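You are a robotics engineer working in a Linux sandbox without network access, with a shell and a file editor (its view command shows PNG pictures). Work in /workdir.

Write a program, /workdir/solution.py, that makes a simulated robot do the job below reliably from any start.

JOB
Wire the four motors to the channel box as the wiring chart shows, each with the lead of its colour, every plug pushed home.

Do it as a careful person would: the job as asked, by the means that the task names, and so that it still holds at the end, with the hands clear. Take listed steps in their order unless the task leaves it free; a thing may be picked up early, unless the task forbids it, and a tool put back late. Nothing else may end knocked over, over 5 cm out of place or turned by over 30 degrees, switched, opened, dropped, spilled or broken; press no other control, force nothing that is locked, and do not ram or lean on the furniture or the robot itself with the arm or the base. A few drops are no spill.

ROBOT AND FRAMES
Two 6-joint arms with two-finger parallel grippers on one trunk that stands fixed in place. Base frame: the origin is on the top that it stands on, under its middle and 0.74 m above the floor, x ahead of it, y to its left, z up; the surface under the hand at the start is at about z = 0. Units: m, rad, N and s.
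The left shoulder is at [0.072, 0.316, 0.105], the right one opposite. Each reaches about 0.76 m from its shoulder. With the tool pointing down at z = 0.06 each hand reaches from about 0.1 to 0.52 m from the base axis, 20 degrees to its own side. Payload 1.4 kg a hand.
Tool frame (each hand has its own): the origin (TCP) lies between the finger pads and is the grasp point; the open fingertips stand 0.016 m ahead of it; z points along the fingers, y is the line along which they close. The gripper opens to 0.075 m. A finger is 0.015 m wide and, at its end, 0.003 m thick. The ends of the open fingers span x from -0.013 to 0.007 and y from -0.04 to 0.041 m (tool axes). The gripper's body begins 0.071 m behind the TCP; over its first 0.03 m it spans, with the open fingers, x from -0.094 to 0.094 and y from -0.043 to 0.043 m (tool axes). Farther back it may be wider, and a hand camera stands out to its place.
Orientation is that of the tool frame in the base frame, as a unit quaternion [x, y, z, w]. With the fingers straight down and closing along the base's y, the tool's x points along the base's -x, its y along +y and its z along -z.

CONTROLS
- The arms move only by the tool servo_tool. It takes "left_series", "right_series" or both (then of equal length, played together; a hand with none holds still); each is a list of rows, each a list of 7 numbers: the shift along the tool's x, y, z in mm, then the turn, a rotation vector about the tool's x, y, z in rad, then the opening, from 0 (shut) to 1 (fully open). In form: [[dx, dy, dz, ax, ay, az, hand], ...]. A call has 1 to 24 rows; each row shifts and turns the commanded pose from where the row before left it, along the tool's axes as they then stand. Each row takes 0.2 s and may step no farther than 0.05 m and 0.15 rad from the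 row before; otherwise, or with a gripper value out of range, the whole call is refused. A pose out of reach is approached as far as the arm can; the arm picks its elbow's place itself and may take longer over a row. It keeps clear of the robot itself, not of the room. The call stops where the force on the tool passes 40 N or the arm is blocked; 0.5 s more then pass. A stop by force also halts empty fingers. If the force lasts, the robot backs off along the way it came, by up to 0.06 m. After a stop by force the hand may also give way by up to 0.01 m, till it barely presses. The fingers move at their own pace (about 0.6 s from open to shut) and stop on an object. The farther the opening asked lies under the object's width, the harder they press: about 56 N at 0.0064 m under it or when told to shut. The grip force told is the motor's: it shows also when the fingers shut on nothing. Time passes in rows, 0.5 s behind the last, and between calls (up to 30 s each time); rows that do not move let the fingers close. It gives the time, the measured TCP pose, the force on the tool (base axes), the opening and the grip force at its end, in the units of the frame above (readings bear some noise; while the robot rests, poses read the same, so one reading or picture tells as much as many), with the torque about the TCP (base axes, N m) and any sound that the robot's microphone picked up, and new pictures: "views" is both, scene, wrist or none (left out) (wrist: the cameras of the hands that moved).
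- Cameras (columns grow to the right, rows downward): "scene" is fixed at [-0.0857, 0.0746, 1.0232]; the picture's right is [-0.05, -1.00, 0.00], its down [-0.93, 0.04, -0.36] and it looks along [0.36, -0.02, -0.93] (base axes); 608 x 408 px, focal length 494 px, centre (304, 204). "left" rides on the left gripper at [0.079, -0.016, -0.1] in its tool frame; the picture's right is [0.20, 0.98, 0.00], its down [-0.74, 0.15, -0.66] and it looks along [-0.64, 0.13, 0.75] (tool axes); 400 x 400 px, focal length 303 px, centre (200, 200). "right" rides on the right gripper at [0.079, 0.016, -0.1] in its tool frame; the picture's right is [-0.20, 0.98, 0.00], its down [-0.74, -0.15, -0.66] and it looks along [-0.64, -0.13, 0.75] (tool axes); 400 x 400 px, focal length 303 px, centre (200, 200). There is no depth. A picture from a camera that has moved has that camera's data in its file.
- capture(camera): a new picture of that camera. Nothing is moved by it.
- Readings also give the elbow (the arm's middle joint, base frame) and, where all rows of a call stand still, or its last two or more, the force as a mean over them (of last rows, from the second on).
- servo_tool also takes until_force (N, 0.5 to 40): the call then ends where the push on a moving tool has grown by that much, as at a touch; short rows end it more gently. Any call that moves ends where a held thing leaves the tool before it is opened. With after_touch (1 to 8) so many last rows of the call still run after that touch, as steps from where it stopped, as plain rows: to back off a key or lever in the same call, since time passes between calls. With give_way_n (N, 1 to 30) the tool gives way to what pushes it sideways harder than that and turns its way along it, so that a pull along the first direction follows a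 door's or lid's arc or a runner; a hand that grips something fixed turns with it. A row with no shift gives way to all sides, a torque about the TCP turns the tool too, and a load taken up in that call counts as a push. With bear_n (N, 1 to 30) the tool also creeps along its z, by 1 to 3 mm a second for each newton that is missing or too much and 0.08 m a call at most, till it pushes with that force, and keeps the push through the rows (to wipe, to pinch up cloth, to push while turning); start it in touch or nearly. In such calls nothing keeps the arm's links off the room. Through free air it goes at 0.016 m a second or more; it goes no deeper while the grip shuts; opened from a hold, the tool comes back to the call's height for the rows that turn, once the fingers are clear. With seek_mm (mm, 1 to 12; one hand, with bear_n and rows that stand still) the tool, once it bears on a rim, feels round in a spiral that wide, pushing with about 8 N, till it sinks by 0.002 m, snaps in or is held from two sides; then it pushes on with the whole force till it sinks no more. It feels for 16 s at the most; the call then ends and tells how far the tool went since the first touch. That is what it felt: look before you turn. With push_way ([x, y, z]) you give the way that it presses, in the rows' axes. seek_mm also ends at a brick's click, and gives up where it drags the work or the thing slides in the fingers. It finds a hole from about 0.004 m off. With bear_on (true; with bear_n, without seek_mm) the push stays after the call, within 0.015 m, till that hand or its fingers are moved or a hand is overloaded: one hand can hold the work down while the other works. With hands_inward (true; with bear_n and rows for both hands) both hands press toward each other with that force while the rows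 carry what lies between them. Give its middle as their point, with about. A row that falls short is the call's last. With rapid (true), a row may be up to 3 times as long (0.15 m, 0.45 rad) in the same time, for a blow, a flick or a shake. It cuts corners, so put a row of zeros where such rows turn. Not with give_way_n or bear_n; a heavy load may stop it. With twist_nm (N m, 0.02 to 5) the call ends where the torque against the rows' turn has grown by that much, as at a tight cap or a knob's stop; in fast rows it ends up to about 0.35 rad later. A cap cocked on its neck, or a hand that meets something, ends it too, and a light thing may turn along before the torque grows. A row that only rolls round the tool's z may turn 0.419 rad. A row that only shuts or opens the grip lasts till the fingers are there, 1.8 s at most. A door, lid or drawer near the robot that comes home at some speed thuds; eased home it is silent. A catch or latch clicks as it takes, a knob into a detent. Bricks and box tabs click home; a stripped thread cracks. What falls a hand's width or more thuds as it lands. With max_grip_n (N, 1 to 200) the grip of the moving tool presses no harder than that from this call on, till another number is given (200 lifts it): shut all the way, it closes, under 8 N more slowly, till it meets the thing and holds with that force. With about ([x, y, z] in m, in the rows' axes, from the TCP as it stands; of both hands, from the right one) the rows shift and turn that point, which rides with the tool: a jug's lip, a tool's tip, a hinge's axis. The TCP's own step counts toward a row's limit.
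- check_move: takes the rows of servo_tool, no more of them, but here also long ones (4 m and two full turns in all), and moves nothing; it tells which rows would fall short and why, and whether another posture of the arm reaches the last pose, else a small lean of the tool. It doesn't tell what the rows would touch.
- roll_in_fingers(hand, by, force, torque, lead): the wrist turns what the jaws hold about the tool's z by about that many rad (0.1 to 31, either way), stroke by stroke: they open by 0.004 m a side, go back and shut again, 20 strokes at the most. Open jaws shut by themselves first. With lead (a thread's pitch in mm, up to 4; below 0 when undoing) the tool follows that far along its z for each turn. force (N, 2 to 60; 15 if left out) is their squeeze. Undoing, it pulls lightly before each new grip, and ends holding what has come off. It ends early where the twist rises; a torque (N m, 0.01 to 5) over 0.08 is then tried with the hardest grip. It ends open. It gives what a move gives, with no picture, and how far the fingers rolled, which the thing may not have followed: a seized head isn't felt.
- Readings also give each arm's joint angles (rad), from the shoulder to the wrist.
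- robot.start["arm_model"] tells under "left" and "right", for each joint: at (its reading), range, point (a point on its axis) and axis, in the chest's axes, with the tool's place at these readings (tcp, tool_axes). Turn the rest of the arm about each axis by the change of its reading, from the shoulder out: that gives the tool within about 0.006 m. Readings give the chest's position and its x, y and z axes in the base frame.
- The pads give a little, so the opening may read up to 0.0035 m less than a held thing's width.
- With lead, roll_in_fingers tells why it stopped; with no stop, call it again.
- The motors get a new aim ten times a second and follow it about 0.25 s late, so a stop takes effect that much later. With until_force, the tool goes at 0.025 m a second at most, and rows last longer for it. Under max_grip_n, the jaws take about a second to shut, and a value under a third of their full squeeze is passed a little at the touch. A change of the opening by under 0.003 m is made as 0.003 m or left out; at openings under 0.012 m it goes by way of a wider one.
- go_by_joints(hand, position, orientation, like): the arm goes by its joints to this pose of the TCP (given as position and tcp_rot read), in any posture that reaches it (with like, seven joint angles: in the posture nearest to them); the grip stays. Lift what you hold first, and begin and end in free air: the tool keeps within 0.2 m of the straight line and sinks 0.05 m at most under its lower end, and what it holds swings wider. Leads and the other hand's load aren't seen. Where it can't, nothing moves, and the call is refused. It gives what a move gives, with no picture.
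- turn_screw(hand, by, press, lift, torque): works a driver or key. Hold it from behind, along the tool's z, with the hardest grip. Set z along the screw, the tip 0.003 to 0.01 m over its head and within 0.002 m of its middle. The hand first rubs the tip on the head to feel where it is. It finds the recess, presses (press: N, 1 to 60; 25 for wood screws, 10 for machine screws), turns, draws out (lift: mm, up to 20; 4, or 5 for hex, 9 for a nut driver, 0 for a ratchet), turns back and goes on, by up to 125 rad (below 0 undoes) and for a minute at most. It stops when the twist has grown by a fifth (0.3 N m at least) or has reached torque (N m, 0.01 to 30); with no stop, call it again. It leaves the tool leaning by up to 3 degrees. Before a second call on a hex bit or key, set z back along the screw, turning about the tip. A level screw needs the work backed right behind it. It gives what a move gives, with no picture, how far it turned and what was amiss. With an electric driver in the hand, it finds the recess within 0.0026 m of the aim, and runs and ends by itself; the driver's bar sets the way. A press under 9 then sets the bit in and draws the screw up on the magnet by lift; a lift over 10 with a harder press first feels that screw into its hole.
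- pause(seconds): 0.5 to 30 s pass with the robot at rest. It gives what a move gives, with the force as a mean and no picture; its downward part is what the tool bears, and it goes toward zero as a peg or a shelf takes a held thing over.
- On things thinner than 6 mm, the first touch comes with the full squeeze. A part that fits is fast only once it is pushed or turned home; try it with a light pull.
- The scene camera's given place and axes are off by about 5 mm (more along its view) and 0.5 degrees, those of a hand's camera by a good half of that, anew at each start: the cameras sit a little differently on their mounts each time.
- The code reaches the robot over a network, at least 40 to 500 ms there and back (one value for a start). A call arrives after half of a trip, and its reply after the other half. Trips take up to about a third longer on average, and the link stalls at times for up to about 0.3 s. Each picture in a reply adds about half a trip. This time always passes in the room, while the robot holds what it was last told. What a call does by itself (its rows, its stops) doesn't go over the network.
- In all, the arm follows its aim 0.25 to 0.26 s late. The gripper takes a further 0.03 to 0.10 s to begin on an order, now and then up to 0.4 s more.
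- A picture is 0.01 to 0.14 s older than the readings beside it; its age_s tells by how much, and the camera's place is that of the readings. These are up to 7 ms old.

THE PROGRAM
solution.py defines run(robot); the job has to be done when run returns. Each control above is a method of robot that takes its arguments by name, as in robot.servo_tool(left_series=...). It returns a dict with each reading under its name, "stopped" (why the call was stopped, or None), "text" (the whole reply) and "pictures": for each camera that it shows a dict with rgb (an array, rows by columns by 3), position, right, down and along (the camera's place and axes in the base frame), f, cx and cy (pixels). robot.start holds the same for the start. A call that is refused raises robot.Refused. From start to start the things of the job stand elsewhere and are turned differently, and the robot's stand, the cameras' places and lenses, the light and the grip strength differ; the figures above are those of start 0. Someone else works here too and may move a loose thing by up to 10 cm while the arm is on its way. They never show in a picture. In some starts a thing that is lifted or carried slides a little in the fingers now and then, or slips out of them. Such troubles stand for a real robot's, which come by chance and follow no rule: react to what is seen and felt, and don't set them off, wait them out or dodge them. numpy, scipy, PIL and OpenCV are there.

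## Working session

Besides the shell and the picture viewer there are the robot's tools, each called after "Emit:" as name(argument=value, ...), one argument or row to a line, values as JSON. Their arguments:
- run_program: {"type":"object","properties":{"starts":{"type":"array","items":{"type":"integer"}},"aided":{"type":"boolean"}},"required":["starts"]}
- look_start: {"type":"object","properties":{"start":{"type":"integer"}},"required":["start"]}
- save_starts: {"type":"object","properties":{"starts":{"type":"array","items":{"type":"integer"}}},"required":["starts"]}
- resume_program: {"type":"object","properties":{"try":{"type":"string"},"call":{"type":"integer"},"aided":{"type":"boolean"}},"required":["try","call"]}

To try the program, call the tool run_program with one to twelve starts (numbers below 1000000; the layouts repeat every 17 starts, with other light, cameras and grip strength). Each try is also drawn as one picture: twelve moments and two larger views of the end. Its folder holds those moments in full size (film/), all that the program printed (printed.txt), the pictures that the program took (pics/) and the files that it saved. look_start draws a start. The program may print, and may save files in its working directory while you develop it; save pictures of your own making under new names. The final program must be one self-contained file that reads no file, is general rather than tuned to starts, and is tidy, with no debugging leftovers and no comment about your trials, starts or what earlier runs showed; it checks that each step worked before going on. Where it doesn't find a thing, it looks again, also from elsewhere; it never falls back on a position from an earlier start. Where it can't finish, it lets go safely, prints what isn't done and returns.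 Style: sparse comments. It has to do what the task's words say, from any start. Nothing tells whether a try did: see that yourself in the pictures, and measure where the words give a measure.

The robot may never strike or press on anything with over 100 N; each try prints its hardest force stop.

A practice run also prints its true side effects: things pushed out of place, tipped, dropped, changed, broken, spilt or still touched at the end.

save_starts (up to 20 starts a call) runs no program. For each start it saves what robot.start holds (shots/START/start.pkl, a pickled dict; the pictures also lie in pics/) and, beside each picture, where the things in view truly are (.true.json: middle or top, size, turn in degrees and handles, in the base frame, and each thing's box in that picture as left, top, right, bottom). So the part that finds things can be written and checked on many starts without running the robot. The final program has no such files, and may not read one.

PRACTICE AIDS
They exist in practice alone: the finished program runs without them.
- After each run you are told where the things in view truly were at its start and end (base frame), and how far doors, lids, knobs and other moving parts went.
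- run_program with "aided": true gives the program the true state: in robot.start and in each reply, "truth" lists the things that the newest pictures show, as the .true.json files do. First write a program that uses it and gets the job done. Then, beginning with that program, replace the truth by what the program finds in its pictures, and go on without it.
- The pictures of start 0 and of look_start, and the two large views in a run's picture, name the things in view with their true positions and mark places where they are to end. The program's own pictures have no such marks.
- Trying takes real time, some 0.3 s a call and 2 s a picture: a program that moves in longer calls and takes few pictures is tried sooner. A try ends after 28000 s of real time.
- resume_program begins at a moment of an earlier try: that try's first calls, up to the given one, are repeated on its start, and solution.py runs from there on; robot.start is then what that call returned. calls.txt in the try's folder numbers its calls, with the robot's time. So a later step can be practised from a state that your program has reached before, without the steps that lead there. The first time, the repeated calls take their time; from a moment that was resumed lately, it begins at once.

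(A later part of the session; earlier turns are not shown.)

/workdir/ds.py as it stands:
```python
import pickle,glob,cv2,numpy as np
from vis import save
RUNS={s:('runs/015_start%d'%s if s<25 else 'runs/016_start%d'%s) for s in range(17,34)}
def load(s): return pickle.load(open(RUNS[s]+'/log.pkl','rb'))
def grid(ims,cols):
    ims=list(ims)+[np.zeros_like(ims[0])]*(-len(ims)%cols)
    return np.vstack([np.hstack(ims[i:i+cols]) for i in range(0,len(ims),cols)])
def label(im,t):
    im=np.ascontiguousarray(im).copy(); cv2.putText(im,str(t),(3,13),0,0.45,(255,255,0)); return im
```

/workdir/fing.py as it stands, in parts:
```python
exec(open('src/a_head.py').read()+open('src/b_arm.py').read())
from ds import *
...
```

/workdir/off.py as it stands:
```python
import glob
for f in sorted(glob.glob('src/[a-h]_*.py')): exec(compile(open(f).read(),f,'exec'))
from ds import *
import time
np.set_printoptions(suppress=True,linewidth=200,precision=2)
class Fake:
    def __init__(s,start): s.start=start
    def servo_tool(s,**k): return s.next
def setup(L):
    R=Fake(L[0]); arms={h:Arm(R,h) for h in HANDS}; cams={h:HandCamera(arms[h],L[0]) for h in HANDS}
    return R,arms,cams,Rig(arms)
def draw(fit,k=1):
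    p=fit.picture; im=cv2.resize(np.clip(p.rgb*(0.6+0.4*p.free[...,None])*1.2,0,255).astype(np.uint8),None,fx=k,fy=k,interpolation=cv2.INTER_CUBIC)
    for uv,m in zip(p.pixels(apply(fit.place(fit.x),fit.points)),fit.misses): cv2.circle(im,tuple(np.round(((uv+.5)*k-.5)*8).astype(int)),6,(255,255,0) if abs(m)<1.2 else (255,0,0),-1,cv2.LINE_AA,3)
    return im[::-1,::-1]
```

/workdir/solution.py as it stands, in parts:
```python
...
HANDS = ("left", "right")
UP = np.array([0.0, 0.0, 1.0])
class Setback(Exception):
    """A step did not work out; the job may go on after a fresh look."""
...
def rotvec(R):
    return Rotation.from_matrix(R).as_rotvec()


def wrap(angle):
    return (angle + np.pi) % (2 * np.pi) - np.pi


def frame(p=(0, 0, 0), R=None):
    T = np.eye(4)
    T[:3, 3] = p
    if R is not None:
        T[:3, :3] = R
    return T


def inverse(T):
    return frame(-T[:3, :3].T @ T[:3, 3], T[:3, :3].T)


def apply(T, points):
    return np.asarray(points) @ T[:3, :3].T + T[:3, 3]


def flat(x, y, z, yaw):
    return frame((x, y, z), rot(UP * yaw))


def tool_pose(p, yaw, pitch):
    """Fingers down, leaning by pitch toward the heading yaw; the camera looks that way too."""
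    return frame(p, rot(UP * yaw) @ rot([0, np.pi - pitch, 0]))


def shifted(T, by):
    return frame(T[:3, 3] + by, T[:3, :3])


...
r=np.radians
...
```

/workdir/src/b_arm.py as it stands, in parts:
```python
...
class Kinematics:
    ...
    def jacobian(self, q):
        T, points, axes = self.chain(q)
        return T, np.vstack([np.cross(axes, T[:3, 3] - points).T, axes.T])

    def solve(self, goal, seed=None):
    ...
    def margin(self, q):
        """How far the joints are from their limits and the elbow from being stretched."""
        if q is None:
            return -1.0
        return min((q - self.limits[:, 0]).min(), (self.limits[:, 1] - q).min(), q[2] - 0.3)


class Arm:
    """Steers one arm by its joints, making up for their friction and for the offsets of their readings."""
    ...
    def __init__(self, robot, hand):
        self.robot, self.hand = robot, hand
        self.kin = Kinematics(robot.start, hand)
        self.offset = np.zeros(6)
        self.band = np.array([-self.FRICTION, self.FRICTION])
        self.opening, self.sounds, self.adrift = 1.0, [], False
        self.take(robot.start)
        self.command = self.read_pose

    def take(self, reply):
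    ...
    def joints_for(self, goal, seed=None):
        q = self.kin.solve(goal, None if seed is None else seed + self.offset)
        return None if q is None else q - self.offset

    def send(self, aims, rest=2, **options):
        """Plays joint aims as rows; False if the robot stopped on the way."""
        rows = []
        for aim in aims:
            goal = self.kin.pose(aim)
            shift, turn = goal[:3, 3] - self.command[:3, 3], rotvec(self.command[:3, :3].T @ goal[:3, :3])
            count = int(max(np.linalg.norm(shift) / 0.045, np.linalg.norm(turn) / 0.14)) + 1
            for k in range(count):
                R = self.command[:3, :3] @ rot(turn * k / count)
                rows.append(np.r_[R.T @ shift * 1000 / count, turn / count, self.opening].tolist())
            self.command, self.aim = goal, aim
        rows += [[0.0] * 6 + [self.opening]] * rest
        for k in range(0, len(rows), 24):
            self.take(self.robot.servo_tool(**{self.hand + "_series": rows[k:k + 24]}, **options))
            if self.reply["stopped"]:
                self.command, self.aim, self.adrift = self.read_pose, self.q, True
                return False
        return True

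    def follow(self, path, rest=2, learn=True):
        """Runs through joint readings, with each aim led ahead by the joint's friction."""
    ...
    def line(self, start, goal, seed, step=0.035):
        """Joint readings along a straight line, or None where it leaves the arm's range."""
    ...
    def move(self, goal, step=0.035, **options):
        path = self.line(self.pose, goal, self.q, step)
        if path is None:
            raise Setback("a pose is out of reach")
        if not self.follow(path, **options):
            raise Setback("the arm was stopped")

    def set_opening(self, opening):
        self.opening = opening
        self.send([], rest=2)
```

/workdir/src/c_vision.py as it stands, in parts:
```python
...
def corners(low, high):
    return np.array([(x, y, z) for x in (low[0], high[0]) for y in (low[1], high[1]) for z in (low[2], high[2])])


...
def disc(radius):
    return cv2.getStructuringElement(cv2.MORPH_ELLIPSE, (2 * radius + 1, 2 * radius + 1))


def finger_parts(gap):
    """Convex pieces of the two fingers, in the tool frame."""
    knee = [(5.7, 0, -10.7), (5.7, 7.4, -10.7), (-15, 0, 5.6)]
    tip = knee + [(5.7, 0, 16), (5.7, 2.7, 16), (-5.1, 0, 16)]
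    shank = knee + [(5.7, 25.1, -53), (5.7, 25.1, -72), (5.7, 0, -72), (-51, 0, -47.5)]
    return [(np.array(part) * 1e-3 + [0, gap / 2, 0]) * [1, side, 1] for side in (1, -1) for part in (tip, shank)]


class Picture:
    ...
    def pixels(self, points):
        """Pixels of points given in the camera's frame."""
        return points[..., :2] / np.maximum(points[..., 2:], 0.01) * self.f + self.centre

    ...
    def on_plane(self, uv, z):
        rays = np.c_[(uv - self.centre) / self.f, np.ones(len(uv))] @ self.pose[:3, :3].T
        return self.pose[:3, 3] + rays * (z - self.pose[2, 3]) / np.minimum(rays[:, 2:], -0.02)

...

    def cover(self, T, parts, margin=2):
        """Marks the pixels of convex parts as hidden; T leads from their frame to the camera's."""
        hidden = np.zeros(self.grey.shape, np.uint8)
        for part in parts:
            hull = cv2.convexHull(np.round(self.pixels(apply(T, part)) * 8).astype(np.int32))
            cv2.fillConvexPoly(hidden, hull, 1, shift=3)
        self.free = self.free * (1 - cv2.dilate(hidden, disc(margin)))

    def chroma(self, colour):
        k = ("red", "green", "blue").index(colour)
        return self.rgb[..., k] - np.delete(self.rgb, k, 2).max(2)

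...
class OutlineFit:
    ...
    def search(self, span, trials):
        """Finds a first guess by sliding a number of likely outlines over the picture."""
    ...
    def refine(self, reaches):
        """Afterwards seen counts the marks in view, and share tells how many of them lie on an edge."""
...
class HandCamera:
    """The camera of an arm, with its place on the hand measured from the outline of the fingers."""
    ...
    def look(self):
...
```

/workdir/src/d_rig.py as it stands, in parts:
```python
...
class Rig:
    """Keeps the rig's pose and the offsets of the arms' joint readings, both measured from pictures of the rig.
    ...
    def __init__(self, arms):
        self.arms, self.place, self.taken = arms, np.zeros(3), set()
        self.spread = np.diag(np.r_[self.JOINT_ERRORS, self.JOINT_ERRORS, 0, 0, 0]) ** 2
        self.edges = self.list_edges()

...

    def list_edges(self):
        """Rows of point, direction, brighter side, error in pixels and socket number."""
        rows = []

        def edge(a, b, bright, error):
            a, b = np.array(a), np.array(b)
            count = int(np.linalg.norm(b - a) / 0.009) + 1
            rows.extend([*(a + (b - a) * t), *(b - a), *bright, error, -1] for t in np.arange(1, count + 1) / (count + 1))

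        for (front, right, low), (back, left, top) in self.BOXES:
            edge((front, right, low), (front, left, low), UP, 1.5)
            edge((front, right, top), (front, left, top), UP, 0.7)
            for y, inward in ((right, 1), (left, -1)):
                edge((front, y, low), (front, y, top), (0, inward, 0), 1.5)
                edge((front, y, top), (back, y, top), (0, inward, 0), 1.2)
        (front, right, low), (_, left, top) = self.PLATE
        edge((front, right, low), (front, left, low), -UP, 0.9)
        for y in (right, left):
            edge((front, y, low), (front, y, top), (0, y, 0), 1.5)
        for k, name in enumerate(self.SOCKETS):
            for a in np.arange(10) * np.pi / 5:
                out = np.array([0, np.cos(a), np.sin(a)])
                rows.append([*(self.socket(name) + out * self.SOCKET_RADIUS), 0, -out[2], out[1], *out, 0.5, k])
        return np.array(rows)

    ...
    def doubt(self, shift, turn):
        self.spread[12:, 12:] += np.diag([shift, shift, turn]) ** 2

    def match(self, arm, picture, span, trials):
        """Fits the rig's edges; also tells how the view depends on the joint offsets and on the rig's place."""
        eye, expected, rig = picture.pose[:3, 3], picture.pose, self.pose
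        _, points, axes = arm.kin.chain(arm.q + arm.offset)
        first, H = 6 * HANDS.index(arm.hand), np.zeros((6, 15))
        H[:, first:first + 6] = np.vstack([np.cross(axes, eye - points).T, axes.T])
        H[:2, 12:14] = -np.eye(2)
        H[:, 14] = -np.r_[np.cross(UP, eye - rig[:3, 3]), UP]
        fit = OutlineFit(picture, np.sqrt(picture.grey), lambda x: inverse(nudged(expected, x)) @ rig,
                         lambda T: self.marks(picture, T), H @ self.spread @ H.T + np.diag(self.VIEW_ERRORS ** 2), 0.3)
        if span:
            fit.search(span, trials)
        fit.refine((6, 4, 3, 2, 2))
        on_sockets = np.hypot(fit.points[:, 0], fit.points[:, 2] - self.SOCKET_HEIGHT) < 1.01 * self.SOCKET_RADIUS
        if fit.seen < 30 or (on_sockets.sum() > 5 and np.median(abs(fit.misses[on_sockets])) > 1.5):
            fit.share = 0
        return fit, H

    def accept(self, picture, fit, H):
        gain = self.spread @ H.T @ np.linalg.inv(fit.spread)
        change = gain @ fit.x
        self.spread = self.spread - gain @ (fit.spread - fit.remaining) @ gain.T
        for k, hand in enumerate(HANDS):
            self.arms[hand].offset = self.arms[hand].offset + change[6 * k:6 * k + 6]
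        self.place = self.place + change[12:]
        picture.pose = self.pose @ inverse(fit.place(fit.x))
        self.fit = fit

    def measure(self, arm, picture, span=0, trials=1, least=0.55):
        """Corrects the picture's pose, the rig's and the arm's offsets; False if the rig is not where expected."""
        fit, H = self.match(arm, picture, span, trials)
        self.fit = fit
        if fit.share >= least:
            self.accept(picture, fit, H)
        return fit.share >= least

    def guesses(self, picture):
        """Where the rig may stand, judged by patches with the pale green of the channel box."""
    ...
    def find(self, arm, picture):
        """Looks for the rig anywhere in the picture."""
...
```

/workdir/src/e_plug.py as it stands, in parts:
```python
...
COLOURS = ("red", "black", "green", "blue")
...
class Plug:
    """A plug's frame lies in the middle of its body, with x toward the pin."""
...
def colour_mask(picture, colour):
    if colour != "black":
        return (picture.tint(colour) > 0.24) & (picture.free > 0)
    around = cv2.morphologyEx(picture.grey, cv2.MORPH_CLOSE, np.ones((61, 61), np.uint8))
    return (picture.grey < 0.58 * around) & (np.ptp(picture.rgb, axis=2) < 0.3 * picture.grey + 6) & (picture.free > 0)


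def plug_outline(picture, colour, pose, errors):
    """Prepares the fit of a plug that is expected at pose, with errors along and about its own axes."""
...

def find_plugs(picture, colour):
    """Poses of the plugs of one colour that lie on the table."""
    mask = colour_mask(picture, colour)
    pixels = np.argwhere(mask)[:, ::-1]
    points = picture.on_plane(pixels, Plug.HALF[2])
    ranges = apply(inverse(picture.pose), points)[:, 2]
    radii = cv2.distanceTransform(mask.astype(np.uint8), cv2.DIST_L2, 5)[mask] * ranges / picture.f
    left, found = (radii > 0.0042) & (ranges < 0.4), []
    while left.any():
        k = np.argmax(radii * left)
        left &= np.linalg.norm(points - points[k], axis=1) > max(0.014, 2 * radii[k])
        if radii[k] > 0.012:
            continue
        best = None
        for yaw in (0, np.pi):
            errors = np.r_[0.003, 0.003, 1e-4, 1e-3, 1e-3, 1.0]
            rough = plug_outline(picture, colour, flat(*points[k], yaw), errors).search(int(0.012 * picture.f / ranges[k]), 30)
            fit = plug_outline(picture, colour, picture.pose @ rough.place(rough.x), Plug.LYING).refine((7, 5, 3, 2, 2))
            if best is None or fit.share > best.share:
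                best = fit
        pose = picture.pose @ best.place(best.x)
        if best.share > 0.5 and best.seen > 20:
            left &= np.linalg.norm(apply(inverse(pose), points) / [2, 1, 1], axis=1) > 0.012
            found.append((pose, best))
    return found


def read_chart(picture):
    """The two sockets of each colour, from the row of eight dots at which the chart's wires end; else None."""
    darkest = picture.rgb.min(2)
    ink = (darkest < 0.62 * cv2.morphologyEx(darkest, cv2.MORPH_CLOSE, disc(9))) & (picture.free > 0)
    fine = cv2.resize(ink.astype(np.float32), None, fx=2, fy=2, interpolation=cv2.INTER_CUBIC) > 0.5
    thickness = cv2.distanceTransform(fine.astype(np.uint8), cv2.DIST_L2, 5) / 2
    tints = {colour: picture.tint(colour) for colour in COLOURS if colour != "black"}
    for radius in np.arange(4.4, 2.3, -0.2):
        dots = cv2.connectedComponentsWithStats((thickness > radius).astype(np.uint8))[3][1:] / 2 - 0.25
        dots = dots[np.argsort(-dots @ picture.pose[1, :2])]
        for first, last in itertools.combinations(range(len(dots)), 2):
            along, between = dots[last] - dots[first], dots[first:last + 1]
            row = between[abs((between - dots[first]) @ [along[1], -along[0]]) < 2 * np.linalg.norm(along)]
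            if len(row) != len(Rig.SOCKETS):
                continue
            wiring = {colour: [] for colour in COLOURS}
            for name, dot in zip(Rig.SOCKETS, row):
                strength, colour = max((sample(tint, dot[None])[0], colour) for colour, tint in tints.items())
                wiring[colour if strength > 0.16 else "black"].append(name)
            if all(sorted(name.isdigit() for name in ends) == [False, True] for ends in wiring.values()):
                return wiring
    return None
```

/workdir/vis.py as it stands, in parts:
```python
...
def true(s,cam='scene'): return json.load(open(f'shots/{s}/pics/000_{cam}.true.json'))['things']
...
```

```bash
cd /workdir && python - <<'E'
s=open('src/b_arm.py').read()
s=s.replace('''        self.opening, self.sounds, self.adrift = 1.0, [], False
        self.take(robot.start)
        self.command = self.read_pose
''','''        self.opening, self.sounds = 1.0, []
        self.take(robot.start)
        self.command, self.aim = self.read_pose, self.q
''').replace("self.command, self.aim, self.adrift = self.read_pose, self.q, True","self.command, self.aim = self.read_pose, self.q")
s=s.replace('''    def set_opening(self, opening):''','''    def creep(self, step):
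        """A very small step of the joints; one that sticks is led farther the next time."""
        moving, side, joints = abs(step) > 3e-4, (step > 0).astype(int), np.arange(6)
        aim = np.where(moving, self.q + step + self.band[side, joints], self.aim)
        if not self.send([aim]):
            raise Setback("the arm was stopped")
        change = np.clip(aim - self.q - self.band[side, joints], -0.004, 0.004)
        self.band[side, joints] += moving * change

    def set_opening(self, opening):''')
open('src/b_arm.py','w').write(s)
s=open('src/c_vision.py').read()
old=s[s.index("    def cover(self"):s.index("    def chroma(")]
new='''    def area(self, T, parts, margin):
        """The pixels of convex parts; T leads from their frame to the camera's."""
        mask = np.zeros(self.grey.shape, np.uint8)
        for part in parts:
            hull = cv2.convexHull(np.round(self.pixels(apply(T, part)) * 8).astype(np.int32))
            cv2.fillConvexPoly(mask, hull, 1, shift=3)
        return cv2.dilate(mask, disc(margin)) > 0

    def cover(self, T, parts, margin=2):
        self.free = self.free * ~self.area(T, parts, margin)

'''
s=s.replace(old,new)
open('src/c_vision.py','w').write(s)

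s=open('src/e_plug.py').read()
old=s[s.index("def find_plugs("):s.index("def read_chart(")]
new='''def find_plugs(picture, colour, wanted):
    """Poses of the plugs of one colour that lie on the table, at points for which wanted is true."""
    mask = colour_mask(picture, colour)
    points = picture.on_plane(np.argwhere(mask)[:, ::-1], Plug.HALF[2])
    ranges = apply(inverse(picture.pose), points)[:, 2]
    radii = cv2.distanceTransform(mask.astype(np.uint8), cv2.DIST_L2, 5)[mask] * ranges / picture.f
    left, found = (radii > 0.0042) & (ranges < 0.42) & wanted(points), []
    while left.any():
        k = np.argmax(radii * left)
        left &= np.linalg.norm(points - points[k], axis=1) > max(0.014, 2 * radii[k])
        if radii[k] > 0.012:
            continue
        fits = []
        for yaw in (0, np.pi):
            rough = plug_outline(picture, colour, flat(*points[k], yaw), (0.003, 0.003, 1e-4, 1e-3, 1e-3, 1.0))
            rough.search(int(0.012 * picture.f / ranges[k]), 30)
            fits.append(plug_outline(picture, colour, picture.pose @ rough.place(rough.x), Plug.LYING).refine((7, 5, 3, 2, 2)))
        fit = max(fits, key=lambda fit: fit.share)
        pose = picture.pose @ fit.place(fit.x)
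        note('plugfit', fit, colour)
        if fit.share > 0.72 and fit.seen > 22:
            left &= np.linalg.norm(apply(inverse(pose), points) / [2, 1, 1], axis=1) > 0.012
            if all(np.linalg.norm(pose[:3, 3] - other[:3, 3]) > 0.01 for other in found):
                found.append(pose)
    return found


def clutter(picture, plugs=()):
    """Points of the table that leads cover, apart from the given plugs, and the area of each."""
    mask = np.any([colour_mask(picture, colour) for colour in COLOURS], 0)
    for plug in plugs:
        mask &= ~picture.area(inverse(picture.pose) @ plug, Plug.PARTS, 3)
    points = picture.on_plane(np.argwhere(mask)[:, ::-1], 0.004)
    return points, (apply(inverse(picture.pose), points)[:, 2] / picture.f) ** 2


def crowding(plug, points, areas):
    """How much lies where the fingers would go, in lengths of cord."""
    x, y, _ = apply(inverse(plug), points).T
    return areas[(abs(x) < 0.018) & (abs(y) < 0.02)].sum() / 0.004


'''
s=s.replace(old,new)
open('src/e_plug.py','w').write(s)
E
cat > src/f_hand.py <<'E'


# ---------------------------------------------------------------- what a hand does

def bearing(plug):
    return np.arctan2(plug[1, 0], plug[0, 0])


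def level(plug, z=Plug.HALF[2]):
    return flat(plug[0, 3], plug[1, 3], z, bearing(plug))


class Hand:
    GRASP = tool_pose((-0.0135, 0, 0.011), 0, np.radians(30))
    HALF_OPEN = 0.4
    FINGERTIPS = np.array([(0.0057, 0.016, 0.016), (0.0057, -0.016, 0.016)])
    SHAPE = np.vstack([*finger_parts(0.03), corners((-0.055, -0.05, -0.1), (0.03, 0.05, -0.071)),
                       corners((0.06, -0.035, -0.125), (0.1, 0.035, -0.08))])
    PUSHES = (2, 4, 7, 10, 13, 15, 17, 18, 19, 20, 21, 22)

    def __init__(self, arm, rig):
        self.arm, self.rig, self.camera = arm, rig, HandCamera(arm, arm.robot.start)
        self.side = np.sign(arm.kin.base[1])
        self.parked, self.held, self.colour = False, None, None

    def clear(self, pose):
        """Whether the hand stays off the rig, the chart behind it and the robot's own feet."""
        points = apply(pose, self.SHAPE)
        for foot in np.outer((-1, 0, 1), [0, 1]) * self.arm.kin.base[1] + np.outer((1, 0, 1), [1, 0]) * self.arm.kin.base[0]:
            if np.linalg.norm(points[:, :2] - foot, axis=1).min() < 0.06:
                return False
        if not self.rig.known:
            return True
        x, y, z = apply(inverse(self.rig.pose), points).T
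        on_rig = (abs(y) < 0.255) & ((x > -0.003) & (z < 0.058) | (x > 0.025) & (z < 0.1))
        return not (on_rig | (x > 0.08 + 0.3 * z)).any()

    def reaches(self, pose, margin=0.08):
        return self.clear(pose) and self.arm.kin.margin(self.arm.joints_for(pose)) > margin

    def grasp_for(self, plug, backward=False):
        return level(plug) @ flat(0, 0, 0, np.pi * backward) @ self.GRASP

    def can_grasp(self, plug, backward=False):
        grasp = self.grasp_for(plug, backward)
        return self.reaches(grasp) and self.reaches(shifted(grasp, 0.06 * UP))

    def before(self, socket, gap, held=None, aside=(0, 0)):
        """The tool's pose that puts the held plug's tip this far before a socket."""
        plug = self.rig.pose @ frame(self.rig.socket(socket) - Plug.TIP + [-gap, *aside])
        return plug @ (self.GRASP if held is None else inverse(held))

    def can_serve(self, socket):
        return self.reaches(self.before(socket, -0.009), 0.12) and self.reaches(shifted(self.before(socket, 0.03), 0.04 * UP))

    def travel(self, goal, height=0.1, step=0.035):
        """Goes up, across and down."""
        arm, path = self.arm, [self.arm.q]
        stops = [arm.pose, *(shifted(T, UP * max(0, height - T[2, 3])) for T in (arm.pose, goal)), goal]
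        stops[1:3] = [stop for stop in stops[1:3] if arm.kin.margin(arm.joints_for(stop)) > 0.03]
        for start, end in zip(stops, stops[1:]):
            if np.allclose(start, end):
                continue
            leg = arm.line(start, end, path[-1], step)
            if leg is None or not all(self.clear(arm.kin.pose(q + arm.offset)) for q in leg[2:-1]):
                leg = self.swing(path[-1], end, step)
            path += leg
        self.parked = False
        if len(path) > 1 and not arm.follow(path[1:]):
            raise Setback("the arm was stopped on its way")

    def swing(self, start, goal, step):
        arm, end = self.arm, self.arm.joints_for(goal)
        if arm.kin.margin(end) < 0.03:
            raise Setback("a pose is out of reach")
        leg = list(np.linspace(start, end, int(abs(end - start).max() / (2.5 * step)) + 2)[1:])
        poses = [arm.kin.pose(q + arm.offset) for q in leg[2:-1]]
        if not all(self.clear(pose) and pose[2, 3] > 0.03 for pose in poses):
            raise Setback("no free way was found")
        return leg

    def park(self):
        if not self.parked:
            out = np.radians(20 + 20 * self.side) * self.side
            self.travel(tool_pose(self.arm.kin.base * [1, 1, 0] + apply(flat(0, 0, 0.18, out), (0.24, 0, 0)), out, 0.35), 0.13)
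            self.parked = True

    def look_from(self, pose, opening=1.0):
        self.arm.opening = opening
        self.travel(pose)
        return self.camera.look()

    def touch_down(self, goal):
        """Sinks till the table holds the hand up; gives the table's height."""
        arm, near = self.arm, shifted(goal, 0.003 * UP)
        arm.move(near, 0.005)
        for depth in np.arange(1, 9) * 0.0022:
            height = arm.pose[2, 3]
            error = near[:3, 3] - arm.pose[:3, 3]
            shift = np.r_[np.clip(error[:2], -0.001, 0.001) * 0, -0.0022, 0, 0, 0]
            aim = arm.aim + np.linalg.solve(arm.kin.jacobian(arm.q + arm.offset)[1], shift)
            stopped = not arm.send([aim])
            note('touch', depth, arm.pose[2, 3] * 1000, (height - arm.pose[2, 3]) * 1000)
            if stopped or (height - arm.pose[2, 3] < 0.0009 and depth > 0.003):
                return apply(arm.pose, self.FINGERTIPS)[:, 2].min()
        raise Setback("the table was not felt")

    def aim_at(self, colour, plug, errors, span=0):
        picture = self.camera.look()
        fit = plug_outline(picture, colour, plug, errors)
        fit = (fit.search(span, 20) if span else fit).refine((7, 5, 3, 2, 2))
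        note('aim', fit, colour)
        if fit.share < 0.6 or fit.seen < 25:
            raise Setback(f"the {colour} plug is not where it was")
        return picture.pose @ fit.place(fit.x)

    def pick(self, colour, plug, backward=False):
        arm = self.arm
        arm.opening = self.HALF_OPEN
        self.travel(shifted(self.grasp_for(plug, backward), 0.04 * UP))
        near = find_plugs(self.camera.look(), colour, lambda points: np.linalg.norm(points - plug[:3, 3], axis=1) < 0.035)
        if not near:
            raise Setback(f"the {colour} plug is not where it was")
        plug = min(near, key=lambda pose: np.linalg.norm(pose[:3, 3] - plug[:3, 3]))
        if not self.can_grasp(plug, backward):
            raise Setback(f"the {colour} plug lies out of this hand's reach")
        arm.move(shifted(self.grasp_for(plug, backward), 0.02 * UP), 0.01)
        plug, table = self.aim_at(colour, plug, Plug.LYING, 16), 0.0
        for _ in range(3):
            table = self.touch_down(shifted(self.grasp_for(plug, backward), table * UP))
            plug = self.aim_at(colour, level(plug, table + Plug.HALF[2]), (0.005, 0.003, 0.001, 0.08, 0.04, 0.1), 12)
            miss = inverse(self.grasp_for(plug, backward) @ inverse(self.GRASP)) @ arm.pose @ inverse(self.GRASP)
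            note('miss', table * 1000, miss[:3, 3] * 1000, np.degrees(bearing(miss)), plug[2, 3] * 1000)
            if abs(miss[0, 3]) < 0.003 and abs(miss[1, 3]) < 0.005 and abs(bearing(miss)) < 0.2:
                break
            arm.move(shifted(arm.pose, 0.008 * UP), 0.005)
            arm.move(shifted(self.grasp_for(plug, backward), (table + 0.008) * UP), 0.005)
        else:
            raise Setback(f"the fingers could not be set around the {colour} plug")
        held = inverse(arm.pose) @ plug
        arm.set_opening(0)
        if arm.gap > 0.0128:
            arm.set_opening(self.HALF_OPEN)
            arm.move(shifted(arm.pose, 0.0045 * UP), 0.003)
            held = inverse(arm.pose) @ plug
            arm.set_opening(0)
        note('gap', arm.gap * 1000)
        if not self.grips():
            arm.set_opening(self.HALF_OPEN)
            raise Setback(f"the fingers did not close on the {colour} plug")
        self.colour, self.held = colour, self.between_fingers(held)

    def grips(self):
        return 0.009 < self.arm.gap < 0.0128

    @staticmethod
    def between_fingers(held):
        """The fingers center the plug and lay its sides flat."""
        along = held[:3, 0] * [1, 0, 1] / np.hypot(held[0, 0], held[2, 0])
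        across = np.array([0, np.sign(held[1, 1]), 0])
        return frame(held[:3, 3] * [1, 0, 1], np.transpose([along, across, np.cross(along, across)]))

    def carry(self, goal):
        self.travel(goal, 0.07, 0.02)
        if not self.grips():
            raise Setback(f"the {self.colour} plug slipped out")

    def put_down(self, plug):
        goal = level(plug) @ inverse(self.held)
        goal = shifted(goal, UP * max(0, -apply(goal, self.FINGERTIPS)[:, 2].min()))
        self.carry(shifted(goal, 0.015 * UP))
        self.touch_down(goal)
        self.let_go()

    def let_go(self):
        self.arm.set_opening(self.HALF_OPEN)
        self.held = None
        self.arm.move(shifted(self.arm.pose, 0.035 * UP), 0.012)

    def sight(self, span=8):
        """Measures the held plug and the rig in one picture; gives what the arm's own pose then lacks."""
        picture = self.camera.look()
        if not self.grips():
            raise Setback(f"the {self.colour} plug slipped out")
        fit = plug_outline(picture, self.colour, self.arm.pose @ self.held, (0.003, 0.0003, 0.0015, 0.015, 0.08, 0.008))
        fit.search(12, 20).refine((5, 3, 2, 2))
        note('held', fit, self.colour)
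        if fit.share < 0.6 or fit.seen < 15:
            raise Setback(f"the {self.colour} plug is not seen in the fingers")
        self.held = self.camera.mount @ fit.place(fit.x)
        picture.cover(fit.place(fit.x), Plug.PARTS)
        if not self.rig.measure(self.arm, picture, span, 8, 0.45):
            raise Setback("the rig is not where it was")
        return picture.pose @ inverse(self.arm.pose @ self.camera.mount)

    def line_up(self, socket, aside, lack):
        """Creeps up to the socket, steering the plug's tip onto its axis."""
        arm, axes = self.arm, self.rig.pose[:3, :3]
        target = apply(self.rig.pose, self.rig.socket(socket) + [0, *aside])
        for attempt in range(9):
            T, J = arm.kin.jacobian(arm.q + arm.offset)
            tip = apply(T @ self.held, Plug.TIP)
            error = (target - apply(lack, tip)) @ axes
            note('line', error * 1000)
            if error[0] < 0.0025 and np.hypot(*error[1:]) < 0.0004 + 0.00005 * attempt:
                break
            J[:3] += np.cross(J[3:].T, tip - T[:3, 3]).T
            step = np.linalg.solve(J, np.r_[axes[:, 0] * np.clip(error[0] - 0.0015, 0, 0.002), 0, 0, 0])
            step[:3] += np.linalg.solve(J[:3, :3], axes[:, 1:] @ error[1:])
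            arm.creep(step)
        return error[0]

    def push(self, gap):
        """Pushes straight on with rising force; True once the plug has snapped home."""
        arm, way = self.arm, self.rig.pose[:3, 0]
        J = arm.kin.jacobian(arm.q + arm.offset)[1]
        forward, per_newton = np.linalg.solve(J, np.r_[way, 0, 0, 0]), way @ J[:3] / arm.STIFFNESS
        side = np.clip(forward, -1, 1)
        base = arm.q + arm.band.mean(0) + side * (arm.band[1] - arm.band[0]) / 2
        q, origin, heard, force = arm.q, arm.pose[:3, 3], len(arm.sounds), 0

        def advance():
            return (arm.pose[:3, 3] - origin) @ way

        def press(forces):
            return arm.send([base + forward * advance() + per_newton * f for f in forces], rest=1)

        for goal in self.PUSHES:
            free = press(np.linspace(force, goal, 3)[1:])
            force, home = goal, any("snap" in sound for sound in arm.sounds[heard:])
            note('push', force, (advance() - gap) * 1000, ((arm.pose[:3, 3] - origin) @ self.rig.pose[:3, 1:3]) * 1000, arm.reply["stopped"], arm.reply.get("heard"))
            if home or not free or (force >= 13 and advance() - gap < 0.0003 * force):
                break
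        if free:
            press(np.linspace(force, 0, 5)[1:])
        self.rig.doubt(0.001, 0.003)
        return home

    def insert(self, socket):
        arm = self.arm
        self.carry(self.before(socket, 0.03, self.held))
        lack = self.sight(20)
        for aside in 0.0016 * np.array([(0, 0), (0, 1), (0, -1), (1, 0), (-1, 0), (0, 0)]):
            for gap in (0.016, 0.007):
                goal = inverse(lack) @ self.before(socket, gap, self.held, aside)
                if not self.reaches(inverse(lack) @ self.before(socket, -0.008, self.held), 0.03):
                    raise Setback(f"the {self.colour} plug sits askew in the fingers")
                arm.move(goal, 0.005)
            lack = self.sight()
            home = self.push(self.line_up(socket, aside, lack))
            note('result', socket, aside * 1000, home, self)
            if home:
                self.rig.taken.add(socket)
                return self.let_go()
            arm.move(shifted(arm.pose, -0.022 * self.rig.pose[:3, 0]), 0.004)
            lack = self.sight()
        raise Setback(f"the {self.colour} plug did not go into socket {socket}")
E
cat > src/g_job.py <<'E'


# ---------------------------------------------------------------- the job

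class Job:
    def __init__(self, robot):
        self.robot = robot
        arms = {hand: Arm(robot, hand) for hand in HANDS}
        self.rig = Rig(arms)
        self.hands = [Hand(arms[hand], self.rig) for hand in HANDS]
        self.wiring, self.spots = None, [-0.04, 0.26, 0.11, -0.2, 0.4, -0.32]

    def use(self, hand):
        for other in self.hands:
            if other is not hand:
                other.park()
        return hand

    def view(self, x, y, z, yaw, pitch, rig=None):
        return (self.rig.pose if rig is None else rig) @ tool_pose((x, y, z), np.radians(yaw), np.radians(pitch))

    def pictures_of_table(self):
        for hand in self.hands:
            hand.park()
        yield Picture(self.robot.capture(camera="scene")["pictures"]["scene"])
        for yaw in (-20, 15, -50):
            for hand in self.hands:
                pose = tool_pose((0.24, 0.24 * hand.side, 0.18), np.radians(yaw) * hand.side, np.radians(22))
                yield self.use(hand).look_from(pose)

    def find_rig(self):
        self.rig.known = False
        for picture in self.pictures_of_table():
            for x, y, _ in self.rig.guesses(picture)[:1]:
                for hand in sorted(self.hands, key=lambda hand: -hand.side * y):
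                    for aside, yaw, height in ((0.1, -20, 0.13), (0.0, 0, 0.15)):
                        pose = self.view(-0.13, aside * hand.side, height, yaw * hand.side, 28, frame((x, y, 0)))
                        if hand.reaches(pose) and self.rig.find(hand.arm, self.use(hand).look_from(pose)):
                            return
        raise Setback("the rig was not found")

    def calibrate(self, hand):
        """Looks at the rig from several sides, which tells the offsets of this arm's joints."""
        good = 0
        for x, y, z, yaw in ((-0.13, 0.12, 0.12, -20), (-0.08, 0.2, 0.09, -55), (-0.08, 0.1, 0.09, 35),
                             (-0.1, 0.15, 0.1, 0), (-0.13, 0.25, 0.12, -35)):
            pose = self.view(x, y * hand.side, z, yaw * hand.side, 30)
            if good < 3 and hand.reaches(pose):
                picture = self.use(hand).look_from(pose)
                good += self.rig.measure(hand.arm, picture, *((20, 20) if good else (45, 60)), 0.7)
        if good < 2:
            raise Setback(f"the {hand.arm.hand} hand does not see the rig")

    def read_wiring(self):
        for x, y, yaw, pitch in itertools.product((-0.1, -0.15), (0, 0.08, -0.08), (0,), (52, 44)):
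            for hand in sorted(self.hands, key=lambda hand: -hand.side * (self.rig.place[1] + 0.05)):
                pose = self.view(x, y, 0.22, yaw, pitch)
                if hand.reaches(pose):
                    self.wiring = read_chart(self.use(hand).look_from(pose))
                    if self.wiring:
                        return
                    break
        raise Setback("the chart could not be read")

    def open_sockets(self, colour):
        return [socket for socket in self.wiring[colour] if socket not in self.rig.taken]

    def on_table(self, points):
        x, y, _ = apply(inverse(self.rig.pose), points).T
        beside = (abs(y) > 0.26) & (x < 0.05)
        feet = np.min([np.linalg.norm(points[:, :2] - hand.arm.kin.base[:2], axis=1) for hand in self.hands], 0)
        return ((x < -0.012) | beside) & (points[:, 0] > 0.08) & (feet > 0.07)

    def survey(self, spot, round_):
        """A picture of the table in front of the rig, around a place along it."""
        yaws = np.roll([80, -80, 45, -45, 0], -2 * round_)
        for yaw, hand in itertools.product(yaws, sorted(self.hands, key=lambda hand: hand.parked)):
            x, y = np.array([-0.15, spot]) - 0.1 * np.array([np.cos(np.radians(yaw)), np.sin(np.radians(yaw))])
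            pose = self.view(x, y, 0.15, yaw, 17)
            if hand.reaches(pose):
                picture = self.use(hand).look_from(pose)
                self.rig.measure(hand.arm, picture, 12, 10, 0.7)
                return picture
        return None

    def staging(self, colour, plug, socket, things):
        """A hand, a grasp and a place that bring a plug within reach of a hand that serves the socket."""
        takers = [hand for hand in self.hands if hand.can_serve(socket)]
        givers = [(hand, backward) for backward in (False, True) for hand in self.hands if hand.can_grasp(plug, backward)]
        anchors = [apply(self.rig.pose, self.rig.socket(name)) for name in self.wiring[colour] if name in self.rig.taken]
        along = apply(inverse(self.rig.pose), plug[:3, 3])[1]
        places = []
        for x, y, yaw in itertools.product(np.arange(-0.21, -0.08, 0.03), np.arange(-5, 6) * 0.03, np.arange(-3, 4) * 0.45):
            place = self.rig.pose @ flat(x, along + y, 0, yaw)
            if all(np.linalg.norm(place[:3, 3] - anchor) < 0.3 for anchor in anchors):
                cost = np.linalg.norm(place[:3, 3] - plug[:3, 3]) + 0.08 * abs(wrap(bearing(place) - bearing(plug)))
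                places.append((cost + 5 * crowding(place, *things), place))
        places.sort(key=lambda entry: entry[0])
        for play in (0.45, 0.2):
            for _, place in places:
                if any(all(hand.can_grasp(place @ flat(0, 0, 0, turn)) for turn in (play, -play)) for hand in takers):
                    for hand, backward in givers:
                        if hand.can_grasp(place, backward):
                            return hand, backward, place
        return None

    def moves(self, picture):
        """What could be done with the plugs in a picture, the most promising first."""
        found = []
        for rank, colour in enumerate(COLOURS):
            sockets = sorted(self.open_sockets(colour), key=Rig.SOCKETS.get)
            for plug in find_plugs(picture, colour, self.on_table) if sockets else []:
                things = clutter(picture, [plug])
                crowd = crowding(plug, *things)
                for order, socket in enumerate(sockets):
                    hands = [hand for hand in self.hands if hand.can_grasp(plug) and hand.can_serve(socket)]
                    cost = (rank // 2) * 3 + min(crowd, 0.03) * 60 + 0.5 * (not hands) + 0.4 * len(sockets) + 0.05 * order - 4 * plug[0, 3]
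                    note('option', colour, socket, plug[:3, 3] * 1000, np.degrees(bearing(plug)), crowd * 1000, [h.arm.hand for h in hands], cost)
                    found.append((cost, colour, plug, socket, hands, things))
        return [entry[1:] for entry in sorted(found, key=lambda entry: entry[0])]

    def advance(self):
        """Finds a loose plug and puts it into its socket, or else nearer to the hand that can."""
        for round_, spot in itertools.product(range(2), list(self.spots)):
            picture = self.survey(spot, round_)
            for colour, plug, socket, hands, things in self.moves(picture) if picture else []:
                relay = None if hands else self.staging(colour, plug, socket, things)
                if not hands and not relay:
                    continue
                self.spots.insert(0, self.spots.pop(self.spots.index(spot)))
                note('do', colour, socket, hands[0].arm.hand if hands else (relay[0].arm.hand, relay[1], relay[2][:3, 3], np.degrees(bearing(relay[2]))))
                if hands:
                    hand = self.use(min(hands, key=lambda hand: abs(hand.arm.kin.base[1] - hand.before(socket, 0)[1, 3])))
                    hand.pick(colour, plug)
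                    hand.insert(socket)
                else:
                    hand, backward, place = relay
                    self.use(hand).pick(colour, plug, backward)
                    hand.put_down(place)
                return
        raise Setback("no loose plug was found within reach")

    def recover(self):
        """Lays down whatever a hand still holds and lifts the hands."""
        for hand in self.hands:
            if hand.held is not None and hand.grips():
                plug = inverse(self.rig.pose) @ hand.arm.pose @ hand.held
                hand.put_down(self.rig.pose @ flat(min(plug[0, 3], -0.09), plug[1, 3], 0, bearing(plug)))
            elif hand.held is not None:
                hand.let_go()

    def run(self):
        self.find_rig()
        first = min(self.hands, key=lambda hand: hand.parked)
        self.calibrate(first)
        self.read_wiring()
        self.calibrate(next(hand for hand in self.hands if hand is not first))
        note('wiring', self.wiring, self.rig.place, *[np.degrees(hand.arm.offset) for hand in self.hands])
        for _ in range(22):
            if len(self.rig.taken) == len(Rig.SOCKETS):
                break
            try:
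                self.advance()
            except Setback as setback:
                note('SETBACK', setback)
                self.recover()
        for hand in self.hands:
            hand.park()
        print("plugged:", sorted(self.rig.taken))


def run(robot):
    Job(robot).run()
E
python - <<'E'
s=open('/workdir/src/d_rig.py').read()
s=s.replace("self.arms, self.place, self.taken = arms, np.zeros(3), set()","self.arms, self.place, self.known, self.taken = arms, np.zeros(3), False, set()")
s=s.replace("""        picture.pose = self.pose @ inverse(fit.place(fit.x))
        self.fit = fit
""","""        picture.pose, self.known = self.pose @ inverse(fit.place(fit.x)), True
""").replace("        self.fit = fit\n","        note('rig', fit)\n")
s=s.replace("""        eye, expected, rig = picture.pose[:3, 3], picture.pose, self.pose
""","""        eye, expected, rig = picture.pose[:3, 3], picture.pose, self.pose
        for name in self.taken:
            picture.cover(inverse(expected) @ rig @ self.seat(name), Plug.PARTS, 4)
""")
s=s.replace("""    def list_edges(self):""","""    def seat(self, name):
        return frame(self.socket(name) - [Plug.HALF[0], 0, 0])

    def list_edges(self):""")
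open('/workdir/src/d_rig.py','w').write(s)
E
cat > src/dev.py <<'E'


import pickle, time, traceback
np.set_printoptions(suppress=True,linewidth=200,precision=1)
OUT=open('out.txt','w'); FITS=[]; STATE={'n':0,'t':0,'truth':[]}
def fmt(x):
    if isinstance(x,np.ndarray): return str(x if abs(x).max()>1 else np.array2string(x,precision=3))
    if isinstance(x,(float,np.floating)): return '%.4g'%x
    return str(x)
def note(tag,*a):
    a=list(a)
    if a and isinstance(a[0],OutlineFit):
        f=a[0]; T=f.place(f.x); p=f.picture
        FITS.append(dict(tag=tag,call=STATE['n'],id=id(p),data=p.data,free=np.packbits(p.free>0),pose=p.pose.copy(),T=T,uv=p.pixels(apply(T,f.points)),misses=f.misses,share=f.share,info=a[1:],x=f.x,T0=f.place(0*f.x),truth=STATE['truth']))
        a[0]='#%d share %.2f seen %d x %s %s'%(len(FITS)-1,f.share,f.seen,f.x[:3]*1000,np.degrees(f.x[3:]))
        if tag in('plugfit','aim'): a.append((p.pose@T)[:3,3]*1000)
    if tag=='result':
        h=a.pop()
        if a[2]:
            lack=h.sight(); P=inverse(h.rig.pose@h.rig.seat(a[0]))@lack@h.arm.pose@h.held
            a+=['seated',h.colour,h.arm.hand,P[:3,3]*1000,np.degrees(rotvec(P[:3,:3]))]
        G=inverse(h.GRASP); D=inverse(G)@h.held; a+=['held',D[:3,3]*1000,np.degrees(rotvec(D[:3,:3]))]
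    print('%d %.0f'%(STATE['n'],STATE['t']),tag,*[fmt(x) for x in a],file=OUT,flush=True)
_pi=Picture.__init__
def _init(self,data,pose=None): _pi(self,data,pose); self.data=data
Picture.__init__=_init
class Spy:
    def __init__(s,r): s.r=r; s.start=r.start; s.Refused=r.Refused
    def __getattr__(s,k):
        def f(**a):
            o=getattr(s.r,k)(**a); STATE['n']+=1; STATE['t']=o.get('clock',STATE['t'])
            if o.get('truth'): STATE['truth']=o['truth']
            if o.get('stopped'): note('STOP',o['stopped'])
            if o.get('heard'): note('HEARD',o['heard'])
            return o
        return f
_run=run
def run(robot):
    try: _run(Spy(robot))
    except Exception: note('CRASH',traceback.format_exc()); print('crash')
    finally: pickle.dump(FITS,open('fits.pkl','wb'))
E
cat > mk.sh <<'E'
cat src/[a-h]_*.py src/dev.py > solution.py; python -c "import ast;ast.parse(open('solution.py').read())"
E
sh mk.sh; sed -i 's/^from ds import \*/from ds import *\ndef note(*a): pass/' off.py
cat > t8.py <<'E'
from off import *
for st in (24,21,22):
    L=load(st); R=Fake(L[0]); J=Job(R); tr=[t for o in L for t in o['truth'] if t['name']=='motor test rig'][0]
    J.rig.place=np.array([tr['centre'][0]-0.043,tr['centre'][1],0]); J.rig.known=True; print(J.rig.place)
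    for h in J.hands:
        print(h.arm.hand,[s for s in Rig.SOCKETS if h.can_serve(s)])
        print([h.reaches(J.view(x, y * h.side, z, yaw * h.side, 30)) for x, y, z, yaw in ((-0.13, 0.12, 0.12, -20), (-0.08, 0.2, 0.09, -55), (-0.08, 0.1, 0.09, 35),(-0.1, 0.15, 0.1, 0), (-0.13, 0.25, 0.12, -35))], h.reaches(J.view(-0.1,0,0.22,0,52)))
        for spot in J.spots: print('  ',spot,[yaw for yaw in [80, -80, 45, -45, 0] if h.reaches(J.view(*(np.array([-0.15, spot]) - 0.1 * np.array([np.cos(np.radians(yaw)), np.sin(np.radians(yaw))])),0.15,yaw,17))],end='')
        print()
E
python t8.py
```

```text
[0.4 0.  0. ]
left ['FAN', 'LEFT', '1', '2', '3', '4', 'RIGHT']
[np.True_, np.True_, np.True_, np.True_, np.True_] True
   -0.04 [-80, -45]   0.26 []   0.11 [-80, 0]   -0.2 [-80, -45]   0.4 [0]   -0.32 []
right ['LEFT', '1', '2', '3', '4', 'RIGHT', 'WINCH']
[np.True_, np.True_, np.True_, np.True_, np.True_] True
   -0.04 [80, 45]   0.26 []   0.11 [80, 45]   -0.2 [0]   0.4 []   -0.32 []
[0.4 0.2 0. ]
left ['FAN', 'LEFT', '1', '2', '3', '4', 'RIGHT', 'WINCH']
[np.True_, np.True_, np.True_, np.True_, np.True_] True
   -0.04 [-80, 0]   0.26 [80, 0]   0.11 []   -0.2 [-80, -45]   0.4 [80, 45, 0]   -0.32 [-80, -45]
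right ['4', 'RIGHT', 'WINCH']
[np.True_, np.True_, False, np.True_, np.True_] False
   -0.04 [80, 45]   0.26 []   0.11 []   -0.2 [80, 45]   0.4 []   -0.32 [80, 0]
[0.35 0.13 0.  ]
left ['FAN', 'LEFT', '1', '2', '3', '4', 'RIGHT', 'WINCH']
[False, np.True_, np.True_, False, np.True_] True
   -0.04 [-80]   0.26 []   0.11 []   -0.2 [-80]   0.4 [80, 0]   -0.32 [-80]
right ['2', '3', '4', 'RIGHT', 'WINCH']
[np.True_, np.True_, np.True_, np.True_, np.True_] False
   -0.04 [80]   0.26 []   0.11 [80]   -0.2 [80]   0.4 []   -0.32 []
```

```bash
cd /workdir && cat > t8.py <<'E'
from off import *
for st in (24,21,22):
    L=load(st); R=Fake(L[0]); J=Job(R); tr=[t for o in L for t in o['truth'] if t['name']=='motor test rig'][0]
    J.rig.place=np.array([tr['centre'][0]-0.043,tr['centre'][1],0]); J.rig.known=True; print(J.rig.place)
    for z,pitch,back in ((0.15,17,0.1),(0.13,17,0.08),(0.13,3,0.04),(0.11,28,0.12)):
      for h in J.hands:
        print(z,pitch,h.arm.hand[0],end='')
        for spot in sorted(J.spots): print('  ',spot,[yaw for yaw in [100,80, -80, -100,60,-60,30,-30, 0] if h.reaches(J.view(*(np.array([0.255-J.rig.place[0], spot]) - back * np.array([np.cos(np.radians(yaw)), np.sin(np.radians(yaw))])),z,yaw,pitch))],end='')
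        print()
E
python t8.py | sed 's/, /,/g'
```

```text
[0.4 0.  0. ]
0.15 17 l   -0.32 []   -0.2 [-80,-60]   -0.04 [-80,-100,-60]   0.11 [-80,-100,0]   0.26 []   0.4 [60,0]
0.15 17 r   -0.32 []   -0.2 [60,0]   -0.04 [100,80,60,30]   0.11 [100,80,60]   0.26 []   0.4 []
0.13 17 l   -0.32 []   -0.2 [-80,-100,-60]   -0.04 [-80,-100,-60,-30]   0.11 [-80,-100,-60,30,-30,0]   0.26 [-80,60,-60,30]   0.4 [100,80,60,-30,0]
0.13 17 r   -0.32 [-80,60,-60,30]   -0.2 [100,80,60,-30,0]   -0.04 [100,80,60,30,-30]   0.11 [100,80,60,30]   0.26 []   0.4 []
0.13 3 l   -0.32 []   -0.2 []   -0.04 [-80,-100,-60,-30,0]   0.11 [-80,-100,60,-60,30,-30,0]   0.26 [100,80,-80,-100,60,-60,30]   0.4 [100,80,-80,60,-60,30,-30,0]
0.13 3 r   -0.32 [100,80,-80,-100,60,-60,30]   -0.2 [100,80,-80,60,-60,30,-30,0]   -0.04 [100,80,60,30,-30,0]   0.11 []   0.26 []   0.4 []
0.11 28 l   -0.32 [-80,-60]   -0.2 [-80,-100,-60]   -0.04 [-80,-100,-60]   0.11 [-80,-100,0]   0.26 [30]   0.4 [80,60,-30]
0.11 28 r   -0.32 []   -0.2 [80,60]   -0.04 [100,80,30]   0.11 [100,80,60,0]   0.26 [100,80,60,30]   0.4 []
[0.4 0.2 0. ]
0.15 17 l   -0.32 [-80,-100,-60]   -0.2 [-80,-100,-60,-30]   -0.04 [-80,-60,0]   0.11 []   0.26 [100,80,0]   0.4 [100,80,60,30,0]
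0.15 17 r   -0.32 [100,80,0]   -0.2 [100,80,60,30]   -0.04 [100,80,60,30]   0.11 []   0.26 []   0.4 []
0.13 17 l   -0.32 [-80,-100,-60,-30]   -0.2 [-80,-100,-60,-30]   -0.04 [-80,-100,-60,30,0]   0.11 [60,-60,-30]   0.26 [100,80,-30,0]   0.4 [100,80,60,30,0]
0.13 17 r   -0.32 [100,80,60,-30,0]   -0.2 [100,80,60,30]   -0.04 [100,80,60,30]   0.11 []   0.26 []   0.4 []
0.13 3 l   -0.32 []   -0.2 [-80,-100,-60,30,-30,0]   -0.04 [-80,-100,60,-60,30,-30,0]   0.11 [100,80,-80,-100,60,-60,30,-30]   0.26 [100,80,60,-60,30,-30,0]   0.4 [100,80,60,30,-30,0]
0.13 3 r   -0.32 [100,80,60,-60,30,-30,0]   -0.2 [100,80,60,30,-30,0]   -0.04 []   0.11 []   0.26 []   0.4 []
0.11 28 l   -0.32 [-80,-100,-60,0]   -0.2 [-80,-100,-60,-30]   -0.04 [-80,-100,0]   0.11 []   0.26 [100,80,-30,0]   0.4 [100,80,60,30,0]
0.11 28 r   -0.32 [100,80,0]   -0.2 [100,80,60,30]   -0.04 [100,80,60]   0.11 [80,60]   0.26 []   0.4 []
[0.35 0.13 0.  ]
0.15 17 l   -0.32 [-80,-100,-60]   -0.2 [-80,-100,-60]   -0.04 [-80,-100,-30,0]   0.11 []   0.26 [60]   0.4 [100,80,60,30,0]
0.15 17 r   -0.32 [80,60,0]   -0.2 [100,80,60,30]   -0.04 [100,80,60]   0.11 []   0.26 []   0.4 []
0.13 17 l   -0.32 [-80,-100,-60,-30]   -0.2 [-80,-100,-60]   -0.04 [-80,-100,-60,-30,0]   0.11 [-80,60,-60,30]   0.26 [100,80,60,-30]   0.4 [100,80,60,30,-30,0]
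0.13 17 r   -0.32 [100,80,60,-30,0]   -0.2 [100,80,60,30]   -0.04 [100,80,60,0]   0.11 []   0.26 []   0.4 []
0.13 3 l   -0.32 []   -0.2 [-80,-60]   -0.04 [-80,-100,60,-60,30,-30,0]   0.11 [80,-80,-100,60,-60,30]   0.26 [100,80,-80,60,-60,30,-30,0]   0.4 [100,80,60,-60,30,-30,0]
0.13 3 r   -0.32 [100,80,-80,60,-60,30,-30,0]   -0.2 [100,80,60,-60,30,-30,0]   -0.04 []   0.11 []   0.26 []   0.4 []
0.11 28 l   -0.32 [-80,-100,-60]   -0.2 [-80,-100,-60]   -0.04 [-80,-100]   0.11 [-60,30]   0.26 [80,60,-30]   0.4 [100,80,30,0]
0.11 28 r   -0.32 [100,80,60,0]   -0.2 [100,80,30]   -0.04 [100,80,60]   0.11 [100,80,60,30]   0.26 []   0.4 []
```

```bash
cd /workdir && python - <<'E'
s=open('src/g_job.py').read()
old=s[s.index("        yaws = np.roll("):s.index("            if hand.reaches(pose):\n                picture = self.use(hand).look_from(pose)\n                self.rig.measure(hand.arm, picture, 12")]
new='''        middle = np.array([0.055 - self.rig.place[0] / 2, spot])
        yaws = (80, -80, 60, -60, 30, -30, 0)[::-1 if round_ else 1]
        hands = sorted(self.hands, key=lambda hand: hand.parked)
        for yaw, (back, pitch), hand in itertools.product(yaws, ((0.08, 17), (0.04, 3)), hands):
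            x, y = middle - back * np.array([np.cos(np.radians(yaw)), np.sin(np.radians(yaw))])
            pose = self.view(x, y, 0.13, yaw, pitch)
'''
s=s.replace(old,new)
open('src/g_job.py','w').write(s)
E
sh mk.sh
```

```text
(no output)
```

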